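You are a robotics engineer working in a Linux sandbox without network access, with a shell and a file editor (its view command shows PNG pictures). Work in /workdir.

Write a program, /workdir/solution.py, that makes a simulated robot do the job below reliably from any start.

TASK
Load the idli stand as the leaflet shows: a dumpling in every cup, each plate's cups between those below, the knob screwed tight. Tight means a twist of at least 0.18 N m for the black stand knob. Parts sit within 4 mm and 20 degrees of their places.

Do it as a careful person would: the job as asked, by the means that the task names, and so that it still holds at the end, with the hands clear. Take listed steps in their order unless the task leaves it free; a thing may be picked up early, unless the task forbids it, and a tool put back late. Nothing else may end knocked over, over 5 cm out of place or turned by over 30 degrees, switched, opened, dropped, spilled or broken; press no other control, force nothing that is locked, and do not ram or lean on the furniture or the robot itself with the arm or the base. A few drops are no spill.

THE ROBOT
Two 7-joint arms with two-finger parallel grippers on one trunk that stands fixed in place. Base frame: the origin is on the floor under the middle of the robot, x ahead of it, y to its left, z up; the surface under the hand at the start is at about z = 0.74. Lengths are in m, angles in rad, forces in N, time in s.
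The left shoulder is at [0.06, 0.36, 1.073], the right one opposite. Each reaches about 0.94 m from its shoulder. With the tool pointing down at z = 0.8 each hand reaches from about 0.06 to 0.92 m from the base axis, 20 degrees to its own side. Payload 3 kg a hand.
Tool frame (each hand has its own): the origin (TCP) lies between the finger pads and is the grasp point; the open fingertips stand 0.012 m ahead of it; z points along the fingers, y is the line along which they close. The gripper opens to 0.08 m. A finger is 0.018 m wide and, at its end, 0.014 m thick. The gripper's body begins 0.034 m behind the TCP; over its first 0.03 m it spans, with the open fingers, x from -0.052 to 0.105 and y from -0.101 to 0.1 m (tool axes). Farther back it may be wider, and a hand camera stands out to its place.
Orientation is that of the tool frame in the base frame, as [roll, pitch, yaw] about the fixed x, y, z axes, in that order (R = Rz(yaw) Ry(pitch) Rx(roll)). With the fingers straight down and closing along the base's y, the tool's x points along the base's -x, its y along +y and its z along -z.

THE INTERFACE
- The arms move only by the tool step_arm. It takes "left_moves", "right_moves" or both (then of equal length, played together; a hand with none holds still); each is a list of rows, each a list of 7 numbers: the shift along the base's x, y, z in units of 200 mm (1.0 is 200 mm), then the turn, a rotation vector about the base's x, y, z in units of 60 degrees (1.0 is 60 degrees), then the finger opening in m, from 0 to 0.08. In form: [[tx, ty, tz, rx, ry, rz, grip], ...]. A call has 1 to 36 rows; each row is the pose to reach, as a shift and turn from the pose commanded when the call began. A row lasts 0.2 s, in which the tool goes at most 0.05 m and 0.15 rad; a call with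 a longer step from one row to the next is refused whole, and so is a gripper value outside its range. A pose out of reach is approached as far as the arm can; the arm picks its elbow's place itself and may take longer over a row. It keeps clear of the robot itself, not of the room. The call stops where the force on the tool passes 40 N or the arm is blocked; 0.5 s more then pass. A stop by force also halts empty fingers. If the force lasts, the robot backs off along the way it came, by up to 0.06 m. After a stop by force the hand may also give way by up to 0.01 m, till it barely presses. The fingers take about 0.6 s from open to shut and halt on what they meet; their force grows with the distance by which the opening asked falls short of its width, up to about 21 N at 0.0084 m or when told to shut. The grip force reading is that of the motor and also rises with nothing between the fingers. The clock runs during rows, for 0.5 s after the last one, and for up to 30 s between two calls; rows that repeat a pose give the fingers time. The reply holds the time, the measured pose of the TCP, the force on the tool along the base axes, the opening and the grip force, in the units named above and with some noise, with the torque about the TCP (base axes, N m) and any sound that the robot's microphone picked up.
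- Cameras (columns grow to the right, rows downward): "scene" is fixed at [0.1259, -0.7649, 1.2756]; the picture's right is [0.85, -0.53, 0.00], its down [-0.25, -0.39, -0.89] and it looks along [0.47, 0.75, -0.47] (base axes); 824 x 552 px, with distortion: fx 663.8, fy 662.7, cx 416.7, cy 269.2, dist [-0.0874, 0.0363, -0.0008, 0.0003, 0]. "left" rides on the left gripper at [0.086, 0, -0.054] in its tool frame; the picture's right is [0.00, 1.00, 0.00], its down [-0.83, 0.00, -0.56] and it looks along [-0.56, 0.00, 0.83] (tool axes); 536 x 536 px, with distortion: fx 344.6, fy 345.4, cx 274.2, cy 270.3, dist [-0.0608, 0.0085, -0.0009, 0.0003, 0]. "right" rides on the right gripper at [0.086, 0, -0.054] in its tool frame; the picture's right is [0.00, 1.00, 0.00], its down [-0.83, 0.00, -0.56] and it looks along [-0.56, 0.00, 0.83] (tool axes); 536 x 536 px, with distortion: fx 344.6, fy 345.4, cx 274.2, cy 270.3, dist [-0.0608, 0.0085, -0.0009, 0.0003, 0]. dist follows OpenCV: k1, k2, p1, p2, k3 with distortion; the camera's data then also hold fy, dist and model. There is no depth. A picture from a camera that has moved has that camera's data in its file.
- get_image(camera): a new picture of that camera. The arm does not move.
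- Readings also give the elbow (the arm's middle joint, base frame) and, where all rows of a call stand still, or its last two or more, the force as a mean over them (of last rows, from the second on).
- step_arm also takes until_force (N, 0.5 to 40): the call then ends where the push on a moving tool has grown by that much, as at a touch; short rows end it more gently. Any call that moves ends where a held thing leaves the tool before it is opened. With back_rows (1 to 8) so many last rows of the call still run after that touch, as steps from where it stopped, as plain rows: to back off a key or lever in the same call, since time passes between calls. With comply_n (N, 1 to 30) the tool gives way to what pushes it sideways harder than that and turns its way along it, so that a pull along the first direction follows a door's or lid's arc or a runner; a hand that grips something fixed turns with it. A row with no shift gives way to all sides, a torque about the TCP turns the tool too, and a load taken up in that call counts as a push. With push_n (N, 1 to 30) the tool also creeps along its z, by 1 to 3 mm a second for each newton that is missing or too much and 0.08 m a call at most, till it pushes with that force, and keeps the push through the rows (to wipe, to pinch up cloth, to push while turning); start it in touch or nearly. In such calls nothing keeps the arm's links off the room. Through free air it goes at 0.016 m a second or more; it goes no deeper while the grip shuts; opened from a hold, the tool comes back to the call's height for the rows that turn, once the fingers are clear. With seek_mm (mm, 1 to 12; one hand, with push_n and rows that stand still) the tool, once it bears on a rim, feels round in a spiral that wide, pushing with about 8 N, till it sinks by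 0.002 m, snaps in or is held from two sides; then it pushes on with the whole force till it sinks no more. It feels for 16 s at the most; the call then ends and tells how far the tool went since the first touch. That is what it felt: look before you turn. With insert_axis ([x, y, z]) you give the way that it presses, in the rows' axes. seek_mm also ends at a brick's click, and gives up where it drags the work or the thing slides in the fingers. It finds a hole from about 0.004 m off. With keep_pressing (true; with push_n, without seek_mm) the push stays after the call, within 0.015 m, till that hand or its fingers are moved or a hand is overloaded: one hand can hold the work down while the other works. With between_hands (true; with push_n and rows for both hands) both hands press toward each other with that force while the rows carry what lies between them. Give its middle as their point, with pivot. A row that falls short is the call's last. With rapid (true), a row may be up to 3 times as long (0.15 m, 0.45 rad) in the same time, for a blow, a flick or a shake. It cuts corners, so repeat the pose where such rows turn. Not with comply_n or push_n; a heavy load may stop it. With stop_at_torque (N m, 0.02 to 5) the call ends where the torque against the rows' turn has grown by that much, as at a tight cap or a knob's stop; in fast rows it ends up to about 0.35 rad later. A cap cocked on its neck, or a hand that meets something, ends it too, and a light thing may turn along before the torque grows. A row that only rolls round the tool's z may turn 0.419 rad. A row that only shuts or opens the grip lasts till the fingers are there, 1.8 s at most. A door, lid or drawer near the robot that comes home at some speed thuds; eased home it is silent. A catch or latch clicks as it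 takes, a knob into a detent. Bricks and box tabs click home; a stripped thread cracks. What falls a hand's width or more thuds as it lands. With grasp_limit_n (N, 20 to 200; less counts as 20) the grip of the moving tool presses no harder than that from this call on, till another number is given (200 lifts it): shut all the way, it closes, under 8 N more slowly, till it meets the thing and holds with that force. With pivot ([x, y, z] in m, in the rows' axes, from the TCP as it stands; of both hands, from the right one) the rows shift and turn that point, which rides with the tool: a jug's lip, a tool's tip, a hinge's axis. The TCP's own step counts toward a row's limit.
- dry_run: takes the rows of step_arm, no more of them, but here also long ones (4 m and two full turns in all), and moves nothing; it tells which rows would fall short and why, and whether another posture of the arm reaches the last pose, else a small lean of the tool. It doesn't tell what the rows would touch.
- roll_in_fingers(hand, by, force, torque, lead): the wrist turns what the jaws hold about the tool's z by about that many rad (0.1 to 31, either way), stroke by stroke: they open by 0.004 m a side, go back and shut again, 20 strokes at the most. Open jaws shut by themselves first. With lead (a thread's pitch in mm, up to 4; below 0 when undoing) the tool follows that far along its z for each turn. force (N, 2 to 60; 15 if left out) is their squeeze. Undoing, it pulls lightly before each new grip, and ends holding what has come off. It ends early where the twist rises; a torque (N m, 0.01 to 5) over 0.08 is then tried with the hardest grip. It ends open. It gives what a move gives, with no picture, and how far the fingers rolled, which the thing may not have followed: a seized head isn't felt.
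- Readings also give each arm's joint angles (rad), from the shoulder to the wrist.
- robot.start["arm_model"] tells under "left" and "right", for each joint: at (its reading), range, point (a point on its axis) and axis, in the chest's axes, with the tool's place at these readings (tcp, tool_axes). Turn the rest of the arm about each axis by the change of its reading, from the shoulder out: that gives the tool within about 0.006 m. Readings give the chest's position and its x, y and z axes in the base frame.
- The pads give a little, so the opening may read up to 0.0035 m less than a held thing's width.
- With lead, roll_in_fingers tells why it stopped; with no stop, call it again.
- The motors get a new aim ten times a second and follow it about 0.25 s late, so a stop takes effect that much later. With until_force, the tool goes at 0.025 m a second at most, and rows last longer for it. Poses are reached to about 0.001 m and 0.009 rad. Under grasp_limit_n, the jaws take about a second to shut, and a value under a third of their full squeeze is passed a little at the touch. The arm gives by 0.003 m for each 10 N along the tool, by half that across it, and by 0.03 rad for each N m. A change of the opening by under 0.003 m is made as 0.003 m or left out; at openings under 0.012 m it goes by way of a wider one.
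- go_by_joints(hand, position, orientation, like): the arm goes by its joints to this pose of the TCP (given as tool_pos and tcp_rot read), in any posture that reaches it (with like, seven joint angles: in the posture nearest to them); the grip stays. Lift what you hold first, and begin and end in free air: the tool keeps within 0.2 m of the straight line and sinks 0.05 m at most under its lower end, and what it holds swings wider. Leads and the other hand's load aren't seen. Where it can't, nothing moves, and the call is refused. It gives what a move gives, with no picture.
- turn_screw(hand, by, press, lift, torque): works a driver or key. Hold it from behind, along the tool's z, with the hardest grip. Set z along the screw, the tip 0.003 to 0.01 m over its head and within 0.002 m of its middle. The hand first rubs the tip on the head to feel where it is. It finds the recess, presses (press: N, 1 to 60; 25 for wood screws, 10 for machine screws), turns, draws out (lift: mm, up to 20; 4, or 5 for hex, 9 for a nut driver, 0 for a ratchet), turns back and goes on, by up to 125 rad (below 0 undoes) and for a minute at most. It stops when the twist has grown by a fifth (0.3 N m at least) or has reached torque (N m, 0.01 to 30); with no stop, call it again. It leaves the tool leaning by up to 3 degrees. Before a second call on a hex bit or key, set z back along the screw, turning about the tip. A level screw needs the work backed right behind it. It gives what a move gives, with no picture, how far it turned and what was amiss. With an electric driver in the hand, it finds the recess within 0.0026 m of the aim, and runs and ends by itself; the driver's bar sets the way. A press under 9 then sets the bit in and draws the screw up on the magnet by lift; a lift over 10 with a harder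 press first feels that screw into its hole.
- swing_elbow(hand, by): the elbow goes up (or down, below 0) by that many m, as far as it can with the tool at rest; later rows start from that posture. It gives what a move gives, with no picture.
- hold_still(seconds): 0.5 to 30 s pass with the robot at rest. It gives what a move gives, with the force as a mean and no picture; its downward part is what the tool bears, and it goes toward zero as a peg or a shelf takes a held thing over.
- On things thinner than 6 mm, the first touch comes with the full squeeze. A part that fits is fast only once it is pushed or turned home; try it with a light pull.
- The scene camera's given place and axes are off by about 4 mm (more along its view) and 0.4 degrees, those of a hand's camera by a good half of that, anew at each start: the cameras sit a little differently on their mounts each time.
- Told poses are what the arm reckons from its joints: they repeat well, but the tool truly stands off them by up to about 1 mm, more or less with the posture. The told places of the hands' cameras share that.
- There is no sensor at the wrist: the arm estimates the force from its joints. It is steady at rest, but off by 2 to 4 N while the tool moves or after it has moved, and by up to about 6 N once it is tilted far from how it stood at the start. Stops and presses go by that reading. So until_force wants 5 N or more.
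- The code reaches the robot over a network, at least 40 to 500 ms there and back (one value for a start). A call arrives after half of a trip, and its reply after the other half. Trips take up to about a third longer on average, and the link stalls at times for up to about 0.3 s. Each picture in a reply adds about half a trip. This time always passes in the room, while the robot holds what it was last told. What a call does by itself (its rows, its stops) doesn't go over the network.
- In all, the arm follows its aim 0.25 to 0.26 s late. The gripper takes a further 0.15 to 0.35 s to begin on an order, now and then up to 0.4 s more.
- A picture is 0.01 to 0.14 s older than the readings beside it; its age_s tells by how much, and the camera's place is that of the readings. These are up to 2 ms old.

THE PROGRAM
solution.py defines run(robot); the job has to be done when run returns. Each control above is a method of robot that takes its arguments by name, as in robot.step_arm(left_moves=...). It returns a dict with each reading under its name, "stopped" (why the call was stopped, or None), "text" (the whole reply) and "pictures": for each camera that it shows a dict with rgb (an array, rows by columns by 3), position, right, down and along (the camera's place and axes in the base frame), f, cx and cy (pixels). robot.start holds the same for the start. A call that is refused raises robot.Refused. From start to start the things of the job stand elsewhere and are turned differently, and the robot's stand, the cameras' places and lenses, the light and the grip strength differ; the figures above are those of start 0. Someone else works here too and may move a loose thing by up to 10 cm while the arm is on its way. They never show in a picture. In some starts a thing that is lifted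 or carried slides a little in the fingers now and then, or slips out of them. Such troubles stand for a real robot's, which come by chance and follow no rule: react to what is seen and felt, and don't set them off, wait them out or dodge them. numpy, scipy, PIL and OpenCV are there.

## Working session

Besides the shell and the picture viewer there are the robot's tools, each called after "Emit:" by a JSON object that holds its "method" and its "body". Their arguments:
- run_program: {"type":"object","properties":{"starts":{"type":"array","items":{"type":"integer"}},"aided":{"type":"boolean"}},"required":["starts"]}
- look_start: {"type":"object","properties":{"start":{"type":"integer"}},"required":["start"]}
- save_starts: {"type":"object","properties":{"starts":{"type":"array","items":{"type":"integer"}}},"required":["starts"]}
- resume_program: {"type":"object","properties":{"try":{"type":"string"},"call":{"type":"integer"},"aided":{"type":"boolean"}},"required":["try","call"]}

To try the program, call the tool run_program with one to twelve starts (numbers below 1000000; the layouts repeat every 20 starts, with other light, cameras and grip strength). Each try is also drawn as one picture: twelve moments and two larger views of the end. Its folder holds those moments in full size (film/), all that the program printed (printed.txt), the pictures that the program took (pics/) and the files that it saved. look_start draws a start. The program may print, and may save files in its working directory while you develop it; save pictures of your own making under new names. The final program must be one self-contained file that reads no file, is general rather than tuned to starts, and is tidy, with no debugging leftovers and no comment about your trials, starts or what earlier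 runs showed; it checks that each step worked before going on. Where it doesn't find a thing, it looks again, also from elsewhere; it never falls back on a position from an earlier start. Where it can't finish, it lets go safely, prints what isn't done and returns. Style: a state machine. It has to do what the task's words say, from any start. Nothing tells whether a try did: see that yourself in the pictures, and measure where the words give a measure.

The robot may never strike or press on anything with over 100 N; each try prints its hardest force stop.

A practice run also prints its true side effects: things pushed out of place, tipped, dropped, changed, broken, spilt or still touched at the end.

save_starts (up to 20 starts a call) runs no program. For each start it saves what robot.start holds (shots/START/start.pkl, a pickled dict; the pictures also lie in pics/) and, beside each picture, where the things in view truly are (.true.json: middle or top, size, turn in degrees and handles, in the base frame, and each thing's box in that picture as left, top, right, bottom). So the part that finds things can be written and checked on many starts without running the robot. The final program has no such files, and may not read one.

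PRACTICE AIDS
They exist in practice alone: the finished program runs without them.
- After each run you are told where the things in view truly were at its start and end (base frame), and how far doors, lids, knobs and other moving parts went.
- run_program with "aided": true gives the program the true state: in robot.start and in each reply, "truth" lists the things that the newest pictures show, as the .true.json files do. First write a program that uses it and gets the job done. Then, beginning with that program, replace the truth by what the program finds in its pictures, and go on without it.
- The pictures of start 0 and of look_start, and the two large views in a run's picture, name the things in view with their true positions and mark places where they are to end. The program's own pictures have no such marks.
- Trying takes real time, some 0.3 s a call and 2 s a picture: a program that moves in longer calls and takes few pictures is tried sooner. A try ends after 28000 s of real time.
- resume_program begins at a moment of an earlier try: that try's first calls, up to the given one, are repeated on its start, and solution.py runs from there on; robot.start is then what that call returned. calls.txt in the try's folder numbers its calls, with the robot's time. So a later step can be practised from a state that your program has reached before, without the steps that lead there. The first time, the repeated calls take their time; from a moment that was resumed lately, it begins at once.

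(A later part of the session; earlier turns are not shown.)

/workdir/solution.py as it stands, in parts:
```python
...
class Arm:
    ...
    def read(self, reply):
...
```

```bash
cd /workdir && ls src && wc -l src/* && cat build.py && python build.py dev && wc -l solution.py && python -c "import ast;ast.parse(open('solution.py').read())"
```

```text
a_vision.py
b_things.py
c_arm.py
d_scene.py
dev.py
e_job.py
head.txt
  224 src/a_vision.py
  194 src/b_things.py
  255 src/c_arm.py
  180 src/d_scene.py
   69 src/dev.py
  620 src/e_job.py
    1 src/head.txt
 1543 total
"""build.py [dev [extra.py]]: joins src/ into solution.py; dev adds logging and saves the views."""
import sys,re,glob
dev=len(sys.argv)>1
out=open('/workdir/src/head.txt').read()
for f in sorted(glob.glob('/workdir/src/[a-e]_*.py')):
    s=open(f).read()
    s=re.sub(r'^from [a-e]_\w+ import \*\n\n?','\n\n',s,flags=re.M)
    if not dev: s=re.sub(r'^ *self\.log\(.*\n','',s,flags=re.M)
    out+=s
if dev:
    out+=open('/workdir/src/dev.py').read()
    for f in sys.argv[2:]: out+=open(f).read()
open('/workdir/solution.py','w').write(out)
compile(out,'solution.py','exec')
1543 solution.py
```

```bash
cd /workdir && cat src/head.txt && cat src/a_*.py
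```

```text
"""Loads the idli stand: four plates with three dumplings each, spacers between them, the knob on top."""
import cv2
import numpy as np
from scipy.optimize import least_squares
from scipy.spatial.transform import Rotation

deg = np.radians
UP = np.array([0.0, 0.0, 1.0])


def unit(v):
    return v / np.linalg.norm(v, axis=-1, keepdims=True)


def wrap(angle, period=2 * np.pi):
    return (angle + period / 2) % period - period / 2


def heading(angle):
    return np.stack([np.cos(angle), np.sin(angle), np.zeros_like(angle)], -1)


def apart(a, b):
    """Horizontal distance."""
    return np.linalg.norm(np.asarray(a)[..., :2] - np.asarray(b)[..., :2], axis=-1)


def upright(x, y, z, yaw=0.0):
    return np.array([x, y, z, yaw, 0.0, 0.0])


def arc(radius, z, count, middle=(0.0, 0.0, 0.0), span=(0.0, 360.0)):
    """Points on a level circle, each with its tangent."""
    angle = deg(span[0] + (span[1] - span[0]) * (np.arange(count) + 0.5) / count)
    return np.hstack([middle + radius * heading(angle) + z * UP, heading(angle + np.pi / 2)])


def flanks(radius, low, high, count):
    """The two sides of an upright cylinder that is seen from the x axis."""
    return np.array([[0, y, z, 0, 0, 1] for y in (-radius, radius) for z in np.linspace(low, high, count)])


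def laid_down(*parts):
    """The edges of an upright thing that is seen from the x axis, turned so that its top points along x."""
    return np.vstack(parts)[:, [2, 1, 0, 5, 4, 3]]


class Outline:
    """Edges of a thing about its origin.

    A pose is (x, y, z, yaw, tilt about x, tilt about y). An "upright" outline
    turns its x axis to the camera, a "round" one its z axis, and a "lying" one
    rolls its z axis to it; they turn about a point that lies higher than the
    origin by lift. A search tries each of the yaws.
    """

    def __init__(self, *parts, facing=None, lift=0.0, yaws=(0.0,)):
        self.points, self.tangents = np.hsplit(np.vstack(parts), 2)
        self.facing, self.lift, self.yaws = facing, lift, yaws

    def placed(self, poses, eye):
        poses = np.atleast_2d(poses)
        origins = poses[:, :3] + self.lift * UP
        sight = unit(eye - origins)
        if self.facing == "lying":
            along = heading(poses[:, 3])
            side = unit(np.cross(sight, along))
            axes = np.stack([along, side, np.cross(along, side)], 1)
        elif self.facing:
            side = unit(np.cross(UP, sight) + 1e-9)
            top = sight if self.facing == "round" else np.broadcast_to(UP, sight.shape)
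            axes = np.stack([np.cross(side, top), side, top], 1)
        else:
            axes = Rotation.from_euler("zxy", poses[:, 3:]).as_matrix().transpose(0, 2, 1)
        return origins[:, None] + self.points @ axes, self.tangents @ axes


def finger_blocks(gap):
    """Corners of the fingers' tips and roots in the tool frame."""
    tip = (0.010, ((-0.001, 0.014), (0.016, 0.014), (-0.001, -0.011), (0.018, -0.011)))
    root = (0.012, ((0.002, -0.004), (0.017, 0.0), (0.016, -0.036), (0.036, -0.032)))
    return [np.array([(x, sign * (gap / 2 + y), z) for x in (-half, half) for y, z in section])
            for sign in (-1, 1) for half, section in (tip, root)]


class View:
    """A hand camera's picture with the camera's place."""

    def __init__(self, picture, tool, tool_axes, gap, mount):
        self.picture = picture
        self.rgb = cv2.GaussianBlur(picture["rgb"].astype(np.float32), (0, 0), 0.7)
        self.lens = np.array([[picture["f"], 0, picture["cx"]], [0, picture["fy"], picture["cy"]], [0, 0, 1]])
        self.dist = np.array(picture["dist"], float)
        self.brightness = np.median(self.rgb[::4, ::4])
        self.remount(mount)
        light = cv2.GaussianBlur(self.rgb, (0, 0), 8).mean(2, keepdims=True) + 25
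        dx, dy = (cv2.Scharr(self.rgb, cv2.CV_32F, *order) / 32 / light for order in ((1, 0), (0, 1)))
        self.edges = np.dstack([(dx * dx).mean(2), (dx * dy).mean(2), (dy * dy).mean(2), np.ones_like(light)])
        self.grain = 3 * np.median(self.edges[..., 0] + self.edges[..., 2]) + 1e-5
        for block in finger_blocks(gap):
            self.hide(tool + block @ tool_axes.T)

    def remount(self, mount):
        """Corrects the camera's told place by a shift and a turn in its own axes."""
        told = Rotation.from_matrix([self.picture[key] for key in ("right", "down", "along")]).as_matrix()
        self.eye = np.array(self.picture["position"]) + mount[:3] @ told
        self.axes = Rotation.from_rotvec(mount[3:]).as_matrix() @ told

    def hide(self, points):
        """Leaves out what lies behind the hull of these points."""
        cv2.fillConvexPoly(self.edges, cv2.convexHull(self.project(points).astype(np.int32)), (0, 0, 0, 0))

    def project(self, points):
        x, y, z = np.moveaxis((points - self.eye) @ self.axes.T, -1, 0)
        z = np.maximum(z, 1e-3)
        x, y = np.clip(x / z, -2, 2), np.clip(y / z, -2, 2)
        k1, k2, p1, p2, k3 = self.dist
        r2 = x * x + y * y
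        scale = 1 + r2 * (k1 + r2 * (k2 + r2 * k3))
        u = x * scale + 2 * p1 * x * y + p2 * (r2 + 2 * x * x)
        v = y * scale + 2 * p2 * x * y + p1 * (r2 + 2 * y * y)
        return np.stack([u * self.lens[0, 0] + self.lens[0, 2], v * self.lens[1, 1] + self.lens[1, 2]], -1)

    def pixels_per_mm(self, pose):
        return self.lens[0, 0] / np.linalg.norm(self.eye - pose[:3]) / 1000

    def on_level(self, pixels, z):
        flat = cv2.undistortPoints(pixels.reshape(-1, 1, 2).astype(float), self.lens, self.dist)[:, 0]
        rays = np.c_[flat, np.ones(len(flat))] @ self.axes
        return self.eye + rays * ((z - self.eye[2]) / np.minimum(rays[:, 2:], -0.05))

    @staticmethod
    def sample(image, pixels):
        pixels = pixels.astype(np.float32)
        rows = pixels.reshape(len(pixels), -1, 2)
        parts = [cv2.remap(image, rows[k:k + 30000], None, cv2.INTER_LINEAR) for k in range(0, len(rows), 30000)]
        return np.concatenate(parts).reshape(pixels.shape[:-1] + image.shape[2:])

    def shows(self, points):
        return self.sample(self.edges, self.project(points))[..., 3] > 0.99

    def colours(self, points):
        """The colours at those of the points that are in plain sight."""
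        return self.sample(self.rgb, self.project(points))[self.shows(points)]

    def trace(self, outline, poses):
        """Where the outline falls in the picture, and its normals there."""
        points, tangents = outline.placed(poses, self.eye)
        pixels = self.project(points)
        along = unit(self.project(points + 1e-4 * tangents) - pixels + 1e-9)
        return pixels, along[..., ::-1] * (-1, 1)

    def edge_across(self, pixels, normals):
        """The squared contrast across the normals, that in all ways, and visibility."""
        xx, xy, yy, seen = np.moveaxis(self.sample(self.edges, pixels), -1, 0)
        nx, ny = np.moveaxis(normals, -1, 0)
        return xx * nx * nx + 2 * xy * nx * ny + yy * ny * ny, xx + yy, seen

    def match(self, outline, poses, slack=0.0, share=0.6):
        """How well the picture's edges follow the outline, give or take slack pixels; 1 is best.

        The score falls where less than this share of the outline is in sight.
        """
        poses, scores = np.atleast_2d(poses), []
        for chunk in np.array_split(poses, 1 + len(poses) * len(outline.points) // 200000):
            pixels, normals = self.trace(outline, chunk)
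            agreement = -1.0
            for shift in {-slack, 0.0, slack}:
                across, total, seen = self.edge_across(pixels + shift * normals, normals)
                agreement = np.maximum(agreement, (2 * across - total) / (total + self.grain))
            scores.append(np.sum(agreement * seen, 1) / np.maximum(seen.sum(1), share * seen.shape[1]))
        return np.concatenate(scores)

    def search(self, outline, z, least, most):
        """The best poses of an outline on a level, over the whole picture."""
        grid = np.stack(np.meshgrid(*(np.arange(0, n, 2) for n in self.rgb.shape[1::-1])), -1)
        poses = np.tile(upright(0, 0, z), (grid.size // 2, 1))
        poses[:, :2] = self.on_level(grid, z + outline.lift + outline.points[:, 2].mean())[:, :2]
        scores = np.array([self.match(outline, poses + upright(0, 0, 0, yaw)) for yaw in outline.yaws])
        poses[:, 3] = np.take(outline.yaws, scores.argmax(0))
        scores = scores.max(0).astype(np.float32).reshape(grid.shape[:2])
        peaks = np.flatnonzero((scores >= cv2.dilate(scores, np.ones((7, 7)))) & (scores > least))
        return poses[peaks[np.argsort(-scores.flat[peaks])][:most]]

    def snap(self, outline, pose, reach):
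        """The edge nearest to each point of the outline: pixel, normal and weight."""
        pixels, normals = (a[0] for a in self.trace(outline, pose))
        steps = np.linspace(-reach, reach, 25)
        across, total, seen = self.edge_across(pixels[:, None] + steps[:, None] * normals[:, None], normals[:, None])
        height = np.sqrt(np.maximum(across, 0)) * (1 - 0.3 * (steps / reach) ** 2)
        best, rows = height.argmax(1), np.arange(len(pixels))
        near = np.maximum(height - 0.7 * height.max(1, keepdims=True), 0) * (abs(steps - steps[best, None]) < 1.3)
        offset = (near * steps).sum(1) / (near.sum(1) + 1e-9)
        weight = np.maximum(2 * across - total, 0)[rows, best] / (total[rows, best] + 2 * self.grain)
        weight *= (best > 0) & (best < len(steps) - 1) & (seen.min(1) > 0.99)
        return pixels + offset[:, None] * normals, normals, weight

    def misfit(self, outline, pose, snapped):
        pixels, normals, weight = snapped
        return ((self.project(outline.placed(pose, self.eye)[0][0]) - pixels) * normals).sum(1) * weight


def lattice(pose, **spans):
    """Poses round a pose; a span is (how far, step)."""
    names = ("x", "y", "z", "yaw", "tilt_x", "tilt_y")
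    steps = [np.arange(-spans[n][0], spans[n][0] + 1e-9, spans[n][1]) if n in spans else [0.0] for n in names]
    return pose + np.stack(np.meshgrid(*steps), -1).reshape(-1, 6)


def best_of(views, outline, poses):
    return poses[np.argmax(sum(view.match(outline, poses) for view in views))]


def refine(views, outline, pose, free):
    """Draws the outline onto the edges of the pictures by the free parts of its pose."""
    pose = np.array(pose, float)
    for reach in (3.0, 2.0, 1.5):
        snapped, start = [view.snap(outline, pose, reach) for view in views], pose.copy()

        def misfit(change):
            pose[free] = start[free] + change * 1e-3
            return np.concatenate([v.misfit(outline, pose, s) for v, s in zip(views, snapped)] + [0.02 * change])

        misfit(least_squares(misfit, np.zeros(len(free)), loss="soft_l1", f_scale=0.3).x)
    return pose
```

```bash
cd /workdir && cat src/b_*.py src/c_*.py
```

```text
from a_vision import *

# Sizes of the things; heights count from a thing's foot.
TRAY, TRAY_RIM = 0.004, 0.012
PLATE_RADIUS, PLATE_FACE, HUB_FOOT, HUB_TOP = 0.0795, 0.012, 0.004, 0.024
CUP_CIRCLE, CUP_TURN, CUP_FLOOR = 0.044, deg(120), 0.001
SPACER_RADIUS, SPACER_TOP = 0.009, 0.022
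DUMPLING_RADIUS, DUMPLING_MIDDLE = 0.0187, 0.017
KNOB_RADIUS = 0.0165
STAND_RADIUS, FIRST_SEAT, TIER, ROD_TOP = 0.060, 0.018, 0.040, 0.172

STEAM_HOLES = [arc(0.0015, PLATE_FACE, 6, 0.0577 * heading(a) + r * heading(b))
               for a in deg([60, 180, 300])
               for r, b in [(0.0, 0.0)] + [(0.0076, b) for b in deg(range(30, 390, 60))]]
CUP_RIMS = [arc(0.029, PLATE_FACE, 40, CUP_CIRCLE * heading(a)) for a in deg([0, 120, 240])]
HOLES = Outline(*STEAM_HOLES)
RIM = Outline(arc(PLATE_RADIUS - 0.001, PLATE_FACE, 40))
PLATE = Outline(*STEAM_HOLES, *CUP_RIMS)
SPACER = Outline(arc(SPACER_RADIUS, SPACER_TOP, 24), arc(0.0035, SPACER_TOP, 16))
COLLAR = Outline(arc(SPACER_RADIUS, SPACER_TOP, 14, span=(-75, 75)), flanks(SPACER_RADIUS, 0.004, 0.02, 5),
                 facing="upright")
LYING_SPACER = Outline(laid_down(flanks(SPACER_RADIUS, -0.008, 0.008, 8),
                                 *(arc(SPACER_RADIUS, end, 8, span=(-55, 55)) for end in (-0.0105, 0.0105))),
                       facing="lying", lift=SPACER_RADIUS, yaws=deg(range(0, 180, 12)))
DUMPLING = Outline(arc(DUMPLING_RADIUS, 0, 32), facing="round", lift=DUMPLING_MIDDLE)
LUMP = Outline(arc(DUMPLING_RADIUS, 0, 40), facing="round", lift=DUMPLING_MIDDLE + 0.0012)
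SKIN = Outline(arc(0.004, 0, 8), arc(0.008, 0, 16), arc(0.012, 0, 24), facing="round", lift=DUMPLING_MIDDLE)
KNOB = Outline(arc(KNOB_RADIUS, 0.0265, 18, span=(90, 270)), arc(KNOB_RADIUS, 0.013, 18, span=(-90, 90)),
               facing="upright")
FOOT = Outline(arc(STAND_RADIUS, 0.002, 40))
BASE = Outline(arc(STAND_RADIUS, 0.002, 60), arc(0.009, 0.022, 16), flanks(0.003, 0.03, 0.16, 12), facing="upright")
SHAFT_EDGES = flanks(0.003, ROD_TOP - 0.05, ROD_TOP - 0.002, 14)
TIP_EDGES = (arc(0.0021, ROD_TOP, 12), arc(0.003, ROD_TOP - 0.001, 8, span=(90, 270)),
             arc(0.003, ROD_TOP - 0.014, 8, span=(-70, 70)))
SHAFT = Outline(SHAFT_EDGES, facing="upright")
TIP = Outline(*TIP_EDGES, facing="upright")
ROD = Outline(SHAFT_EDGES, *TIP_EDGES, facing="upright")


def distinct(poses, gap):
    kept = []
    for pose in poses:
        if all(apart(pose, other) > gap for other in kept):
            kept.append(pose)
    return kept


def settle(views, outline, guess, far):
    """The best fit within so far of the guess."""
    span, free = (far, min(far / 4, 0.001)), [0, 1, 3] if outline.facing == "lying" else [0, 1]
    return refine(views, outline, best_of(views, outline, lattice(guess, x=span, y=span)), free)


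def ring_colours(view, pose, radius, z):
    return view.colours(pose[:3] + arc(radius, z, 16)[:, :3])


def is_red(colours):
    return colours[..., 0] > 1.45 * colours[..., 1:].max(-1)


def is_green(colours):
    return colours[..., 1] > 1.25 * colours[..., ::2].max(-1)


def fit_plate(view, guess):
    """The plate whose rim is about at the guess; a middling fit may sit on the wrong holes, so it is sought wider."""
    rim = best_of([view], RIM, lattice(guess, x=(0.003, 0.001), y=(0.003, 0.001), z=(0.008, 0.002)))
    for far in (0.001, 0.003):
        turns = [lattice(start, x=(far, 0.001), y=(far, 0.001), yaw=(deg(60), deg(1.5))) for start in (guess, rim)]
        pose = best_of([view], PLATE, np.vstack(turns))
        sight = (view.eye - pose[:3]) / (view.eye[2] - pose[2])
        depths = pose + np.arange(-0.009, 0.01, 0.0015)[:, None] * upright(*sight)
        near = [lattice(start, x=(0.002, 0.001), y=(0.002, 0.001), yaw=(deg(1.5), deg(1.5))) for start in depths]
        pose = refine([view], PLATE, best_of([view], PLATE, np.vstack(near)), [0, 1, 2, 3])
        if not 0.3 < view.match(PLATE, pose)[0] < 0.62:
            break
    return pose


def is_plate(view, pose):
    return view.match(HOLES, pose)[0] > 0.3 and view.match(PLATE, pose)[0] > 0.45


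def find_plates(view, level):
    fits = [fit_plate(view, guess) for guess in view.search(RIM, level, 0.5, 4)]
    return distinct([pose for pose in fits if is_plate(view, pose)], 0.05)


def dumpling_likeness(view, pose):
    """High for a pale ball with a clear outline and a smooth skin."""
    pixels, normals = view.trace(SKIN, pose)
    _, contrast, seen = view.edge_across(pixels, normals)
    seen = seen > 0.99
    if seen.mean() < 0.75:
        return 0.0
    colour = np.median(view.sample(view.rgb, pixels)[seen], 0)
    if colour.min() < 0.5 * colour.max() or colour.mean() < 0.55 * view.brightness:
        return 0.0
    scale = view.pixels_per_mm(pose)
    return view.match(DUMPLING, pose, slack=scale)[0] - 4 * scale * np.sqrt(np.percentile(contrast[seen], 80))


def is_dumpling(view, pose):
    return dumpling_likeness(view, pose) > 0.55


def dumpling_offset(view, guess):
    """How far a dumpling lies from the guess; as it is lumpy, all places that fit it well count."""
    poses = lattice(guess, x=(0.007, 0.0005), y=(0.007, 0.0005))
    scores = view.match(LUMP, poses, slack=0.85 * view.pixels_per_mm(guess))
    return np.average(poses - guess, 0, np.maximum(scores - scores.max() + 0.1, 0))[:3]


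def is_glint(view, pose):
    """A lamp's reflection on the floor looks like a ball, but is far brighter than all round it."""
    middle, around = ring_colours(view, pose, 0.005, DUMPLING_MIDDLE), ring_colours(view, pose, 0.05, DUMPLING_MIDDLE)
    return min(len(middle), len(around)) > 0 and np.median(around.max(1)) < 0.63 * np.median(middle.max(1))


def is_spacer(view, pose):
    bore, top = (ring_colours(view, pose, radius, SPACER_TOP) for radius in (0.001, 0.0063))
    if min(len(bore), len(top)) < 14 or view.match(SPACER, pose)[0] < 0.62:
        return False
    return view.pixels_per_mm(pose) > 1.5 or np.median(bore[:, 1]) < 0.85 * np.percentile(top[:, 1], 15)


def is_toppled_spacer(view, pose):
    return view.match(LYING_SPACER, pose)[0] > 0.7


def is_knob(view, pose):
    head, around = ring_colours(view, pose, 0.011, 0.024), ring_colours(view, pose, 0.028, 0.01)
    if min(len(head), len(around)) < 10 or view.match(KNOB, pose, slack=0.6 * view.pixels_per_mm(pose))[0] < 0.66:
        return False
    grey = np.mean(is_red(head + 10) | is_green(head + 10)) < 0.2
    return grey and np.percentile(head.max(1), 20) < 0.65 * np.median(around.max(1)) and not is_dumpling(view, pose)


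class Kind:
    """How one kind of part looks, what room it takes up and how it is gripped."""

    def __init__(self, name, outline, is_there, balls, grip_height, leans, opening, width):
        self.name, self.outline, self.is_there, self.balls = name, outline, is_there, np.array(balls)
        self.grip_height, self.leans, self.opening, self.width = grip_height, deg(leans), opening, width

    def find(self, view, level):
        if self is PLATES:
            return find_plates(view, level)
        fits = [settle([view], self.outline, guess, 0.002) for guess in view.search(self.outline, level, 0.42, 24)]
        return distinct([pose for pose in fits if self.is_there(view, pose)], 0.015)


def ring(radius, z, ball):
    """Balls (x, y, z, radius) that line a level circle."""
    return np.insert(arc(radius - ball, z, int(2 * np.pi * (radius - ball) / ball) + 1)[:, :3], 3, ball, axis=1)


def disc(radius, z, ball):
    return np.vstack([ring(r, z, ball) for r in np.arange(radius, ball, -2 * ball)])


PLATES = Kind("plate", PLATE, is_plate, [*disc(PLATE_RADIUS, 0.006, 0.006), (0, 0, 0.016, 0.011)],
              grip_height=0.029, leans=(38, 10), opening=0.04, width=0.019)
SPACERS = Kind("spacer", SPACER, is_spacer, [(0, 0, 0.007, 0.010), (0, 0, 0.014, 0.011)],
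               grip_height=0.024, leans=(38, 10, 0), opening=0.032, width=0.018)
TOPPLED = Kind("toppled spacer", LYING_SPACER, is_toppled_spacer, [(0, 0, 0.007, 0.012)],
               grip_height=0.017, leans=(38,), opening=0.03, width=0.018)
DUMPLINGS = Kind("dumpling", DUMPLING, is_dumpling, [(0, 0, DUMPLING_MIDDLE, 0.019)],
                 grip_height=0.021, leans=(12, 0, 24, 36, -24), opening=0.04, width=0.038)
KNOBS = Kind("knob", KNOB, is_knob, [(0, 0, 0.017, 0.018)],
             grip_height=0.027, leans=(0,), opening=0.048, width=0.034)


def calibrate(views, poses):
    """The camera's offset on its mount, from several views of one plate at rest.

    Gives the offset, the plate's pose and the worst view's misfit in pixels.
    """
    snapped = [view.snap(HOLES, refine([view], HOLES, pose, [0, 1, 2, 3]), 2.0) for view, pose in zip(views, poses)]
    first = upright(*np.mean(poses, 0)[:3], poses[0][3])
    turns = [np.round((pose[3] - first[3]) / CUP_TURN) * CUP_TURN for pose in poses]

    def misfits(change):
        for view, edges, turn in zip(views, snapped, turns):
            view.remount(change[:6] * 1e-3)
            yield view.misfit(HOLES, first + upright(*change[6:9] * 1e-3, change[9] * 1e-3 + turn), edges)

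    def cost(change):
        return np.concatenate([*misfits(change), change[:6] / (2.5, 2.5, 5, 5, 5, 5)])

    change = least_squares(cost, np.zeros(10), loss="soft_l1", f_scale=0.5).x
    worst = max(np.sqrt(np.mean(errors ** 2)) for errors in misfits(change))
    return change[:6] * 1e-3, first + upright(*change[6:] * 1e-3), worst
from b_things import *

# A hand pose is (x, y, z, yaw, lean): the fingers point down, lean raises the
# camera's side, and the wrist then stands off toward yaw.
CAMERA, CAMERA_SIGHT = np.array([0.086, 0.0, -0.054]), np.array([-0.562, 0.0, 0.827])
CAMERA_DOWN = deg(34)
TRAVEL = ROD_TOP + 0.055
TWIST_STEP = 0.06
GIVE = 0.0003
FOREARM_RADIUS = 0.064
ELBOW_UP = [-0.35, -0.6, 0.0, 2.6, 0.0, 1.1, -0.35]


def attitude(yaw, lean):
    return Rotation.from_euler("yz", [lean, yaw]).as_matrix() @ np.diag([-1.0, 1.0, -1.0])


def hand_pose(point, yaw, lean, local=np.zeros(3)):
    """The pose that brings a point of the tool frame to a point of the room."""
    return np.r_[np.asarray(point)[:3] - attitude(yaw, lean) @ local, yaw, lean]


def at_height(pose, z):
    return np.r_[pose[:2], z, pose[3:]]


def hand_boxes(opening):
    """The hand as boxes (low corner, high corner) in the tool frame."""
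    inner = opening / 2
    boxes = [((-0.023, -0.102, -0.046), (0.023, 0.102, -0.034)), ((-0.032, -0.102, -0.107), (0.032, 0.102, -0.046)),
             ((-0.055, -0.03, -0.085), (-0.03, 0.03, -0.042)), ((0.03, -0.006, -0.1), (0.075, 0.006, -0.062)),
             ((0.07, -0.02, -0.087), (0.112, 0.02, -0.046))]
    boxes += [((-x, -y, -0.25), (x, y, -0.107)) for x, y in ((0.046, 0.018), (0.018, 0.046), (0.036, 0.036))]
    for half, thick, back, front in ((0.009, 0.015, -0.012, 0.012), (0.011, 0.028, -0.034, -0.012)):
        boxes += [((-half, inner, back), (half, inner + thick, front)),
                  ((-half, -inner - thick, back), (half, -inner, front))]
    return np.array(boxes)


class Trouble(Exception):
    """A step did not go as planned."""


class Arm:
    def __init__(self, robot, side):
        self.robot, self.side = robot, side
        self.sign = 1 if side == "left" else -1
        self.shoulder = np.add(robot.start["chest position"], robot.start["arm_model"][side]["point"][0])
        self.mount = np.zeros(6)
        self.table = 0.74
        self.opening, self.gripping = 0.08, False
        self.read(robot.start)
        self.aim = self.pos, self.axes

    def read(self, reply):
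        self.reply = reply
        self.pos = np.array(reply[self.side + "_tool_pos"], float)
        self.axes = Rotation.from_euler("xyz", reply[self.side + "_tcp_rot"]).as_matrix()
        self.gap = reply[self.side + "_finger_gap"]
        self.squeeze = reply[self.side + "_gripper_force"]
        self.lift = reply[self.side + "_contact_force"][2]
        self.joints = np.array(reply[self.side + "_joint angles"])

    @property
    def pose(self):
        """The pose last commanded, with the yaw inside the wrist's range."""
        pos, axes = self.aim
        middle = -self.sign * deg(65)
        yaw = middle + wrap(np.arctan2(-axes[0, 1], axes[1, 1]) - middle)
        return np.r_[pos, yaw, np.arctan2(axes[2, 0], -axes[2, 2])]

    def point(self, local):
        return self.pos + self.axes @ local

    def play(self, poses, openings=None, **guard):
        pos, axes = self.aim
        rows = [[*(pose[:3] - pos) / 0.2, *Rotation.from_matrix(attitude(*pose[3:]) @ axes.T).as_rotvec() / deg(60),
                 opening] for pose, opening in zip(poses, openings or [self.opening] * len(poses))]
        self.read(self.robot.step_arm(**{self.side + "_moves": np.array(rows).tolist()}, **guard))
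        self.aim = poses[-1][:3], attitude(*poses[-1][3:])
        stopped = self.reply["stopped"]
        if not stopped and np.linalg.norm(self.pos - self.aim[0]) > 0.01:
            stopped = "the pose was not reached"
        if stopped:
            self.aim = self.pos, self.axes
        return stopped

    def try_move(self, *poses, step=0.045, **guard):
        """Goes through the poses in straight legs; tells why it stopped, if it did."""
        path, here = [], self.pose
        for pose in poses:
            leg = pose - here
            count = int(max(np.linalg.norm(leg[:3]) / step, np.linalg.norm(leg[3:]) / 0.125)) + 1
            path += [here] * bool(path) + list(np.linspace(here, pose, count + 1)[1:])
            here = pose
        for first in range(0, len(path), 24):
            stopped = self.play(path[first:first + 24], **guard)
            if stopped:
                return stopped
        return None

    def move(self, *poses, **options):
        stopped = self.try_move(*poses, **options)
        if stopped:
            raise Trouble(f"the {self.side} arm stopped: {stopped}")

    def feel_down(self, pose):
        """Lowers the hand gently; tells whether it got there without meeting anything."""
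        for _ in range(2):
            stopped = self.try_move(pose, step=0.006, until_force=7)
            if not stopped or self.pos[2] < pose[2] + 0.002:
                return True
            if self.lift > 3:
                break
        return False

    def rise(self):
        """Straight up to the height that clears the rod, the first of it slowly.

        After a push the hand may stand off the pose last commanded; in free air that is set right.
        """
        height = self.table + TRAVEL
        if self.pose[2] < height - 0.001:
            self.move(at_height(self.pose, min(self.pose[2] + 0.02, height)), at_height(self.pose, height), step=0.033)
            if np.linalg.norm(self.pos - self.aim[0]) > 0.002:
                self.play([self.pose])
                self.aim = self.pos, self.aim[1]

    def travel(self, pose):
        """Up to the height that clears the rod, across, and down to the pose."""
        height = self.table + TRAVEL
        self.rise()
        self.move(*[at_height(pose, height)] * bool(pose[2] < height - 0.001), pose)

    def set_fingers(self, opening, rows=1):
        self.opening = opening
        self.play([self.pose] * rows)

    def close_firmly(self):
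        self.gripping = True
        self.set_fingers(0.0)
        self.set_fingers(0.0, 2)

    def wedge_onto(self, pose, opening, force):
        """Takes a soft thing by sliding the fingers down over it; tells whether that took no more than the force.

        Jaws that are held off the asked opening squeeze hard. So they are set in
        free air, and the order is then eased by too little for them to follow.
        """
        self.set_fingers(opening)
        self.set_fingers(opening)
        self.opening, self.gripping = self.gap + 0.0014, True
        self.felt = []
        if not self.feel_down(at_height(pose, pose[2] + 0.021)):
            return False
        idle = self.lift
        for height in (0.016, 0.012, 0.009, 0.007, 0.005, 0.0035, 0.002, 0.0):
            self.move(at_height(pose, pose[2] + height))
            self.felt.append(self.lift - idle)
            if self.lift - idle > force:
                return False
        return True

    def loosen(self):
        if self.gripping:
            self.set_fingers(self.gap + 0.01)
            self.set_fingers(self.opening, 2)
            self.gripping = False

    def run_down(self, height):
        """Spins a nut down its thread until it bears, taking hold no lower than height. The fingers end open."""
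        left = 50.0
        for _ in range(6):
            if self.pos[2] < height and not self.gripping:
                self.move(at_height(self.pose, height))
            self.read(self.robot.roll_in_fingers(hand=self.side, by=min(left, 30), force=15, torque=0.08, lead=1.0))
            self.aim, self.opening, self.gripping = (self.pos, self.axes), self.gap, False
            left -= abs(self.reply["fingers rolled"])
            if self.reply["stopped"] or left < 1:
                break

    def twist(self, **guard):
        """Turns the hand a step clockwise; gives the moment that it then feels against the turn."""
        poses = self.pose - np.outer([0.5, 1, 1, 1], (0, 0, 0, TWIST_STEP, 0))
        stopped = self.play(poses, **guard)
        if stopped:
            raise Trouble(f"the {self.side} arm stopped: {stopped}")
        return self.reply[self.side + "_moment"][2]

    def steer(self, local, point):
        """The pose that takes a point of the tool to the given point, going by where it is now."""
        return self.pose + np.r_[point - self.point(local), 0, 0]

    def look(self):
        picture = self.robot.get_image(camera=self.side)["pictures"][self.side]
        return View(picture, self.pos, self.axes, self.gap, self.mount)

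    def posture(self, pose):
        """With the elbow up: the wrist's place, the forearm's way, the arm's stretch, the wrist's twist and roll."""
        axes = attitude(*pose[3:])
        tool, flange = axes[:, 2], pose[:3] - 0.207 * axes[:, 2]
        bearing = np.arctan2(*(flange - self.shoulder)[1::-1])
        outward = straight = unit(heading(bearing) - (heading(bearing) @ tool) * tool)
        for _ in range(4):
            wrist = flange - 0.088 * outward
            stretch, way = np.linalg.norm(wrist - self.shoulder), unit(wrist - self.shoulder)
            dip = np.arccos(np.clip((stretch ** 2 + 0.393 ** 2 - 0.327 ** 2) / (0.786 * stretch), -1, 1)) + deg(12)
            forearm = np.cos(dip) * way - np.sin(dip) * unit(UP - way[2] * way)
            if abs(pose[4]) > deg(1):
                outward = unit(forearm - (forearm @ tool) * tool)
        roll = np.arctan2(-outward @ axes[:, 1], -outward @ axes[:, 0])
        roll = pose[3] - bearing + wrap(roll - pose[3] + bearing)
        twist = np.arccos(np.clip(outward @ straight, -1, 1))
        return wrist, forearm, stretch, twist, self.sign * roll

    def forearm_spots(self, pose):
        """The middles of balls that make up the forearm, which stands out to one side of the wrist."""
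        wrist, forearm = self.posture(pose)[:2]
        aside = unit(np.cross(forearm, attitude(*pose[3:])[:, 2]))
        return np.array([wrist + y * aside - back * forearm for y in (-0.012, 0.035, 0.08) for back in (0, 0.06, 0.12)])

    def strain(self, *poses):
        """How awkward the poses are for the arm; infinite if one is out of its range."""
        worst = 0.0
        for pose in poses:
            _, forearm, stretch, twist, roll = self.posture(pose)
            bend = np.arccos(forearm @ attitude(*pose[3:])[:, 2])
            if not (0.22 < stretch < 0.705 and twist < 1.4 and -3.4 < roll < 1.85):
                return np.inf
            worst = max(worst, max(stretch - 0.64, 0) / 0.04 + max(0.4 - bend, 0) / 0.3 + max(twist - 0.8, 0) / 0.3
                        + max(abs(roll + 0.78) - 2.0, 0) / 0.4 + 0.1 * abs(roll))
        return worst

    def yaws(self):
        return self.sign * deg(np.arange(-230, 101, 5))

    def peer(self, point, distance, lean, yaws=None):
        """The easiest pose from which the camera looks at a point."""
        poses = [hand_pose(point, yaw, lean, CAMERA + distance * CAMERA_SIGHT)
                 for yaw in (self.yaws() if yaws is None else yaws)]
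        now = self.pose[3]
        return min(poses, key=lambda pose: self.strain(pose) + 0.2 * abs(pose[3] - now))

    def has_drifted(self):
        """Whether the elbow has wandered so far that the shoulder may come to the end of its range."""
        return abs(self.joints[2]) > 0.9

    def park(self):
        """Takes the hand off to its own side and sets the elbow upright."""
        self.rise()
        self.move(np.array([*(self.shoulder[:2] + (0.33, self.sign * 0.12)), self.table + 0.36, 0.0, 0.0]))
        if abs(self.joints[2]) > 0.4:
            self.read(self.robot.go_by_joints(hand=self.side, position=self.pos.tolist(),
                                              orientation=self.reply[self.side + "_tcp_rot"], like=ELBOW_UP))
            self.aim = self.pos, self.axes
```

```bash
cd /workdir && cat src/d_*.py src/dev.py
```

```text
from c_arm import *

PLATE_COUNT = 4
KINDS = (PLATES, SPACERS, DUMPLINGS, KNOBS, TOPPLED)


def balls_at(kind, pose):
    return kind.balls + np.r_[pose[:3], 0]


class Scene:
    """What is known of the table: the loose parts, the stand and what is on it.

    A cap is what sits on a plate's hub: a spacer or, on the last plate, the knob.
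    """

    def __init__(self):
        self.loose = {kind: [] for kind in KINDS}
        self.tray_spots = np.zeros((0, 3))
        self.back = None
        self.stand = None
        self.plates = self.caps = 0
        self.top_yaw = self.due_yaw = 0.0
        self.filled = [False] * 3

    def seat(self, tier):
        """The height of a plate's foot on the stand."""
        return self.stand[2] + FIRST_SEAT + tier * TIER

    def top_plate(self):
        return upright(*self.stand[:2], self.seat(self.plates - 1), self.top_yaw)

    def next_yaw(self):
        """The yaw at which a further plate has its cups between those below."""
        return self.top_yaw + CUP_TURN / 2 if self.plates else 0.0

    def stagger_error(self):
        return wrap(self.top_yaw - self.due_yaw, CUP_TURN)

    def cup(self, index):
        """Where a dumpling stands in a cup of the top plate."""
        return upright(*self.top_plate()[:3] + CUP_CIRCLE * heading(self.top_yaw + index * CUP_TURN) + CUP_FLOOR * UP)

    def cap(self):
        """Where the cap of the top plate stands."""
        return self.top_plate() + upright(0, 0, HUB_TOP)

    def top_load(self):
        """Whether each cup of the top plate holds a dumpling, and its hub a cap."""
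        return [*self.filled, self.caps == self.plates]

    def read_top(self, view):
        """The same as a picture shows it."""
        balls = [settle([view], DUMPLING, self.cup(index), 0.004) for index in range(3)]
        if self.plates < PLATE_COUNT:
            capped = view.match(COLLAR, lattice(self.cap(), x=(0.001, 0.0005), y=(0.001, 0.0005))).max() > 0.4
        else:
            capped = is_knob(view, best_of([view], KNOB, lattice(self.cap(), x=(0.002, 0.001), y=(0.002, 0.001), z=(0.006, 0.001))))
        return [*(is_dumpling(view, ball) for ball in balls), capped]

    def offsets_in_cups(self, view, plate):
        """How far each dumpling on the top plate, as fitted in this picture, lies from the middle of its cup."""
        return {index: dumpling_offset(view, at_height(self.cup(index), plate[2] + CUP_FLOOR))
                for index in range(3) if self.filled[index]}

    def refit_top(self, view):
        """Corrects the top plate's place by a picture from close by; tells whether that shows it."""
        poses = lattice(self.top_plate() + upright(0, 0, 0.001),
                        x=(0.004, 0.0008), y=(0.004, 0.0008), z=(0.002, 0.001), yaw=(deg(2), deg(1)))
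        pose = refine([view], PLATE, best_of([view], PLATE, poses), [0, 1, 2, 3])
        seen = view.match(PLATE, pose, share=0.25)[0] > 0.35
        if seen:
            self.stand, self.top_yaw = upright(*pose[:2], self.stand[2]), pose[3]
        return seen

    def glimpses_top(self, view):
        """Whether a picture shows a part of the top plate, if only a sliver, in its place."""
        poses = lattice(self.top_plate(), x=(0.0028, 0.0007), y=(0.0028, 0.0007), yaw=(deg(2), deg(1)))
        return self.plates > 0 and view.match(PLATE, poses, share=0.15).max() > 0.68

    def behind_stand(self, view, pose):
        """Whether the stand or its load is in the line of sight to a place."""
        if self.stand is None:
            return False
        line = np.linspace(pose[:3] + 0.02 * UP, view.eye, 100)
        radius, top = (PLATE_RADIUS, self.seat(self.plates) - 0.004) if self.plates else (STAND_RADIUS, pose[2] + 0.025)
        return bool(np.any((apart(line, self.stand) < radius) & (line[:, 2] < top)))

    def in_plain_sight(self, view, kind, pose):
        steep = apart(view.eye, pose) < 0.75 * (view.eye[2] - pose[2])
        return steep and not self.behind_stand(view, pose) and view.shows(kind.outline.placed(pose, view.eye)[0][0]).all()

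    def in_bounds(self, pose):
        return 0.2 < pose[0] < (self.back or 0.85) and abs(pose[1]) < 0.75

    def lacks_spacer(self):
        return self.back is not None and len(self.loose[SPACERS]) + self.caps < PLATE_COUNT - 1

    def note(self, view, table):
        """Brings the loose parts up to date with a picture."""
        for kind in KINDS if self.lacks_spacer() else KINDS[:-1]:
            found = [pose for pose in kind.find(view, table + TRAY)
                     if self.in_bounds(pose) and not self.behind_stand(view, pose)]
            if kind is PLATES:
                found = [pose for pose in found if self.stand is None or apart(pose, self.stand) > 0.05]
            else:
                found = [pose if self.on_tray(pose) else settle([view], kind.outline, pose - upright(0, 0, TRAY), 0.005)
                         for pose in found if self.on_tray(pose) or not is_glint(view, pose)]
            unseen = [pose for pose in self.loose[kind] if not self.in_plain_sight(view, kind, pose)]
            self.loose[kind] = distinct(found + unseen, 0.9 * max(kind.width, 0.12 * (kind is PLATES)))
        for kind in KINDS[1:]:
            self.drop_near(kind, self.loose[PLATES], PLATE_RADIUS - 0.01)
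        for kind in KINDS[1:-1]:
            self.drop_near(TOPPLED, self.loose[kind], kind.width / 2 + 0.007)
        if not self.lacks_spacer():
            self.loose[TOPPLED] = []

    def drop_near(self, kind, points, radius):
        self.loose[kind] = [pose for pose in self.loose[kind] if all(apart(pose, point) > radius for point in points)]

    def on_tray(self, pose):
        """Whether there is tray on all sides of a place."""
        offsets = self.tray_spots[apart(self.tray_spots, pose) < 0.05, :2] - pose[:2]
        return len({tuple(side) for side in offsets[abs(offsets).min(1) > 0.003] > 0}) == 4

    def note_trays(self, view, table):
        spots = lattice(upright(*view.eye[:2].round(2), table + TRAY_RIM), x=(0.25, 0.005), y=(0.25, 0.005))[:, :3]
        colours = view.colours(spots)
        self.tray_spots = np.vstack([self.tray_spots, spots[view.shows(spots)][is_red(colours) | is_green(colours)]])

    def set_back(self):
        """The hands keep in front of a slope that rises from just behind the farthest part."""
        plates = max(pose[0] for pose in self.loose[PLATES]) + 0.1
        for kind in KINDS[1:]:
            self.loose[kind] = [pose for pose in self.loose[kind] if pose[0] < plates]
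        self.back = max([plates] + [pose[0] + 0.05 for pose in self.loose[DUMPLINGS]])

    def nearest(self, kind, point, within):
        pose = min(self.loose[kind], key=lambda pose: apart(pose, point), default=None)
        return pose if pose is not None and apart(pose, point) < within else None

    def forget(self, kind, point):
        self.drop_near(kind, [point], kind.width / 2)

    def free_spots(self, near):
        """Places on a tray round a point that are well off its rim, the stand and all parts."""
        balls = self.obstacles()
        spots = lattice(upright(*near[:2], self.stand[2] + TRAY), x=(0.2, 0.025), y=(0.2, 0.025))
        return [spot for spot in spots if np.min(apart(balls, spot) - balls[:, 3]) > 0.035 and apart(spot, self.stand) > 0.14
                and all(self.on_tray(spot[:3] + 0.025 * way) for way in heading(deg([0, 90, 180, 270])))]

    def obstacles(self, skip=None):
        """Everything as balls (x, y, z, radius), but for the loose part at skip."""
        balls = [balls_at(kind, pose) for kind in KINDS for pose in self.loose[kind]
                 if skip is None or apart(pose, skip) > 0.008]
        x, y, table = self.stand[:3]
        balls += [disc(STAND_RADIUS, 0.004, 0.006) + (x, y, table, 0),
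                  [(x, y, table + z, 0.003) for z in np.arange(ROD_TOP, 0, -0.004)]]
        if self.plates:
            levels = np.arange(self.seat(self.plates - 1), self.seat(0) - 0.001, -TIER / 4)
            balls.append(balls_at(PLATES, self.top_plate()))
            balls += [ring(PLATE_RADIUS, 0.006, 0.006) + (x, y, z, 0) for z in levels[1:]]
        balls += [balls_at(DUMPLINGS, self.cup(index)) for index in range(3) if self.filled[index]]
        if skip is not None and skip[2] < table + TRAY / 2:
            rim = self.tray_spots[apart(self.tray_spots, skip) < 0.06]
            balls.append(np.insert(rim - 0.002 * UP, 3, 0.002, axis=1))
        return np.vstack(balls)

    def clearance(self, arm, pose, opening, balls):
        """The least room between the hand and forearm at a pose and the balls or the slope at the back."""
        axes, boxes = attitude(*pose[3:]), hand_boxes(opening)
        balls = balls[apart(balls, pose) < 0.3]
        local = ((balls[:, :3] - pose[:3]) @ axes)[:, None]
        outside = np.maximum(np.maximum(boxes[:, 0] - local, local - boxes[:, 1]), 0)
        to_hand = np.linalg.norm(outside, axis=2).min(1)
        to_arm = np.linalg.norm(balls[:, None, :3] - arm.forearm_spots(pose), axis=2).min(1) - FOREARM_RADIUS
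        slope = unit(np.array([1.0, 0.0, -0.45]))
        reach = np.maximum(boxes[:, 0] * (slope @ axes), boxes[:, 1] * (slope @ axes)).sum(1).max()
        to_back = slope @ ((self.back, 0, arm.table) - pose[:3]) - reach
        return min(np.min(np.minimum(to_hand, to_arm) - balls[:, 3], initial=1.0), to_back)


import pickle, time, traceback, base64, zlib
LOG=[]; VIEWS=[]; CALLS=[0]; STATE=['']; SNAPS={}
def fmt(x):
    if isinstance(x,np.ndarray): return '['+' '.join(f'{v:.3g}' if abs(v)>=0.01 else '0' for v in x.ravel())+']'
    if isinstance(x,(float,np.floating)): return f'{x:.4g}'
    return str(x)
def _log(self,*a): LOG.append(f'{CALLS[0]:4d} '+' '.join(fmt(x) for x in a))
Job.log=_log
def dev_top(self,view,plate):
    s=self.scene; p=fit_plate(view,s.top_plate()); B=[settle([view],DUMPLING,s.cup(i),0.004) for i in range(3)]
    hub=lattice(s.top_plate()+upright(0,0,HUB_TOP),x=(0.001,0.0005),y=(0.001,0.0005))
    return 'dz',(p[2]-s.top_plate()[2])*1e3,'yaw',np.degrees(s.top_yaw),'at',s.stand[:2]*1e3,view.match(PLATE,p),np.array([dumpling_likeness(view,b) for b in B]),'off',np.array([np.linalg.norm(s.offsets_in_cups(view,plate).get(i,0))*1e3 for i in range(3)]),'collar',view.match(COLLAR,hub).max(),'knob',view.match(KNOB,lattice(s.cap(),x=(0.002,0.001),y=(0.002,0.001),z=(0.006,0.001)),slack=1).max(),''.join('01'[int(x)] for x in s.top_load())
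Job.dev_top=dev_top
class Spy:
    def __init__(s,robot): s.r=robot; s.start=robot.start; s.Refused=robot.Refused
    def __getattr__(s,n):
        def call(**k):
            r=getattr(s.r,n)(**k); CALLS[0]+=1
            t=r.get('text','')
            if r.get('stopped') or 'heard' in t or 'out of reach' in t or n=='go_by_joints': LOG.append(f"{CALLS[0]:4d}   ! {STATE[0]} {n} {r.get('stopped')} {[l for l in t.splitlines() if 'heard' in l or 'out of reach' in l]} {[(r[h+'_contact_force'],r[h+'_finger_gap'],r[h+'_gripper_force'],r[h+'_tool_pos'][2]) for h in ('left','right') if h+'_moves' in k]}".replace("the commanded pose now lies on the row's line, as far along as the tool got",'').replace('the force on the tool ',''))
            return r
        return call
_look=Arm.look
def look(self):
    v=_look(self)
    VIEWS.append(dict(call=CALLS[0],state=STATE[0],side=self.side,pic={k:x for k,x in v.picture.items() if k!='rgb'},pos=self.pos,rot=self.axes,gap=self.gap,mount=self.mount,table=self.table,scene=snap(JOB[0])))
    return v
Arm.look=look
JOB=[None]
def snap(j):
    s=dict(j.scene.__dict__); s['loose']={k.name:list(v) for k,v in s['loose'].items()}; s['tray_spots']=np.unique(s['tray_spots'].round(3),axis=0).astype(np.float32); s['filled']=list(s['filled'])
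    l=None if j.load is None else {**j.load.__dict__,'kind':j.load.kind.name,'arm':j.load.arm.side}
    return pickle.loads(pickle.dumps(dict(scene=s,load=l,arm=j.arm.side,placed=j.placed and j.placed.name,arms=[dict(mount=a.mount,table=a.table,opening=a.opening,gripping=a.gripping,shoulder=a.shoulder,aim=a.aim) for a in j.arms])))
def traced(name):
    f=getattr(Job,name)
    def g(self):
        if name in('approach',): LOG.append(f'{CALLS[0]:4d} q {self.arm.side} {fmt(self.arm.joints)}')
        STATE[0]=name; SNAPS[CALLS[0],name]=snap(self)
        try: return f(self)
        except Trouble as t: LOG.append(f'{CALLS[0]:4d} TROUBLE {name}: {t}'); raise
        except Exception: LOG.append('TROUBLE '+traceback.format_exc()); raise
    g.__name__=name; setattr(Job,name,g)
def restore(robot,blob,calls):
    d=pickle.loads(zlib.decompress(base64.b64decode(blob))); K={k.name:k for k in KINDS}
    robot.start.setdefault('chest position',[0,0,1.073]); robot.start.setdefault('arm_model',{s:{'point':[[0.06,y,0]]} for s,y in(('left',.36),('right',-.36))})
    j=Job(robot); A={a.side:a for a in j.arms}
    for a,x in zip(j.arms,d['arms']): a.__dict__.update(x)
    j.scene.__dict__.update({{'spacers':'caps'}.get(k,k):v for k,v in d['scene'].items()}); j.scene.loose={k:d['scene']['loose'].get(k.name,[]) for k in KINDS}
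    j.arm=A[d['arm']]; j.placed=K.get(d['placed']); j.uncalibrated=[]
    if d['load']:
        l=d['load']; j.load=Load(K[l['kind']],A[l['arm']],l['source'],l['grasp'],l['end_yaw']); j.load.__dict__.update({k:v for k,v in l.items() if k not in('kind','arm')})
    CALLS[0]=calls
    return j
RESUME=None
def run(robot):
    import inspect
    src={n for n,f in vars(Job).items() if inspect.isfunction(f) and f.__code__.co_argcount==1 and n not in('log','run','wanted','overviews','delivery','stand_views','let_go','holds','grip_knob','failures_at','__init__','next_task') and not n.startswith('is_')}
    for n in src: traced(n)
    spy=Spy(robot); t0=time.process_time()
    try:
        if RESUME:
            JOB[0]=j=restore(spy,RESUME[0],RESUME[1]); j.start=getattr(j,RESUME[2])
            if RESUME[2]=='exp': j.run=j.exp
        else: JOB[0]=j=Job(spy)
        j.run()
    except Exception: LOG.append(traceback.format_exc()); print(traceback.format_exc()[-600:])
    open('log.txt','w').write('\n'.join(LOG)+f'\ncpu {time.process_time()-t0:.0f}\n'); pickle.dump(dict(views=VIEWS,snaps=SNAPS),open('dev.pkl','wb'))
```

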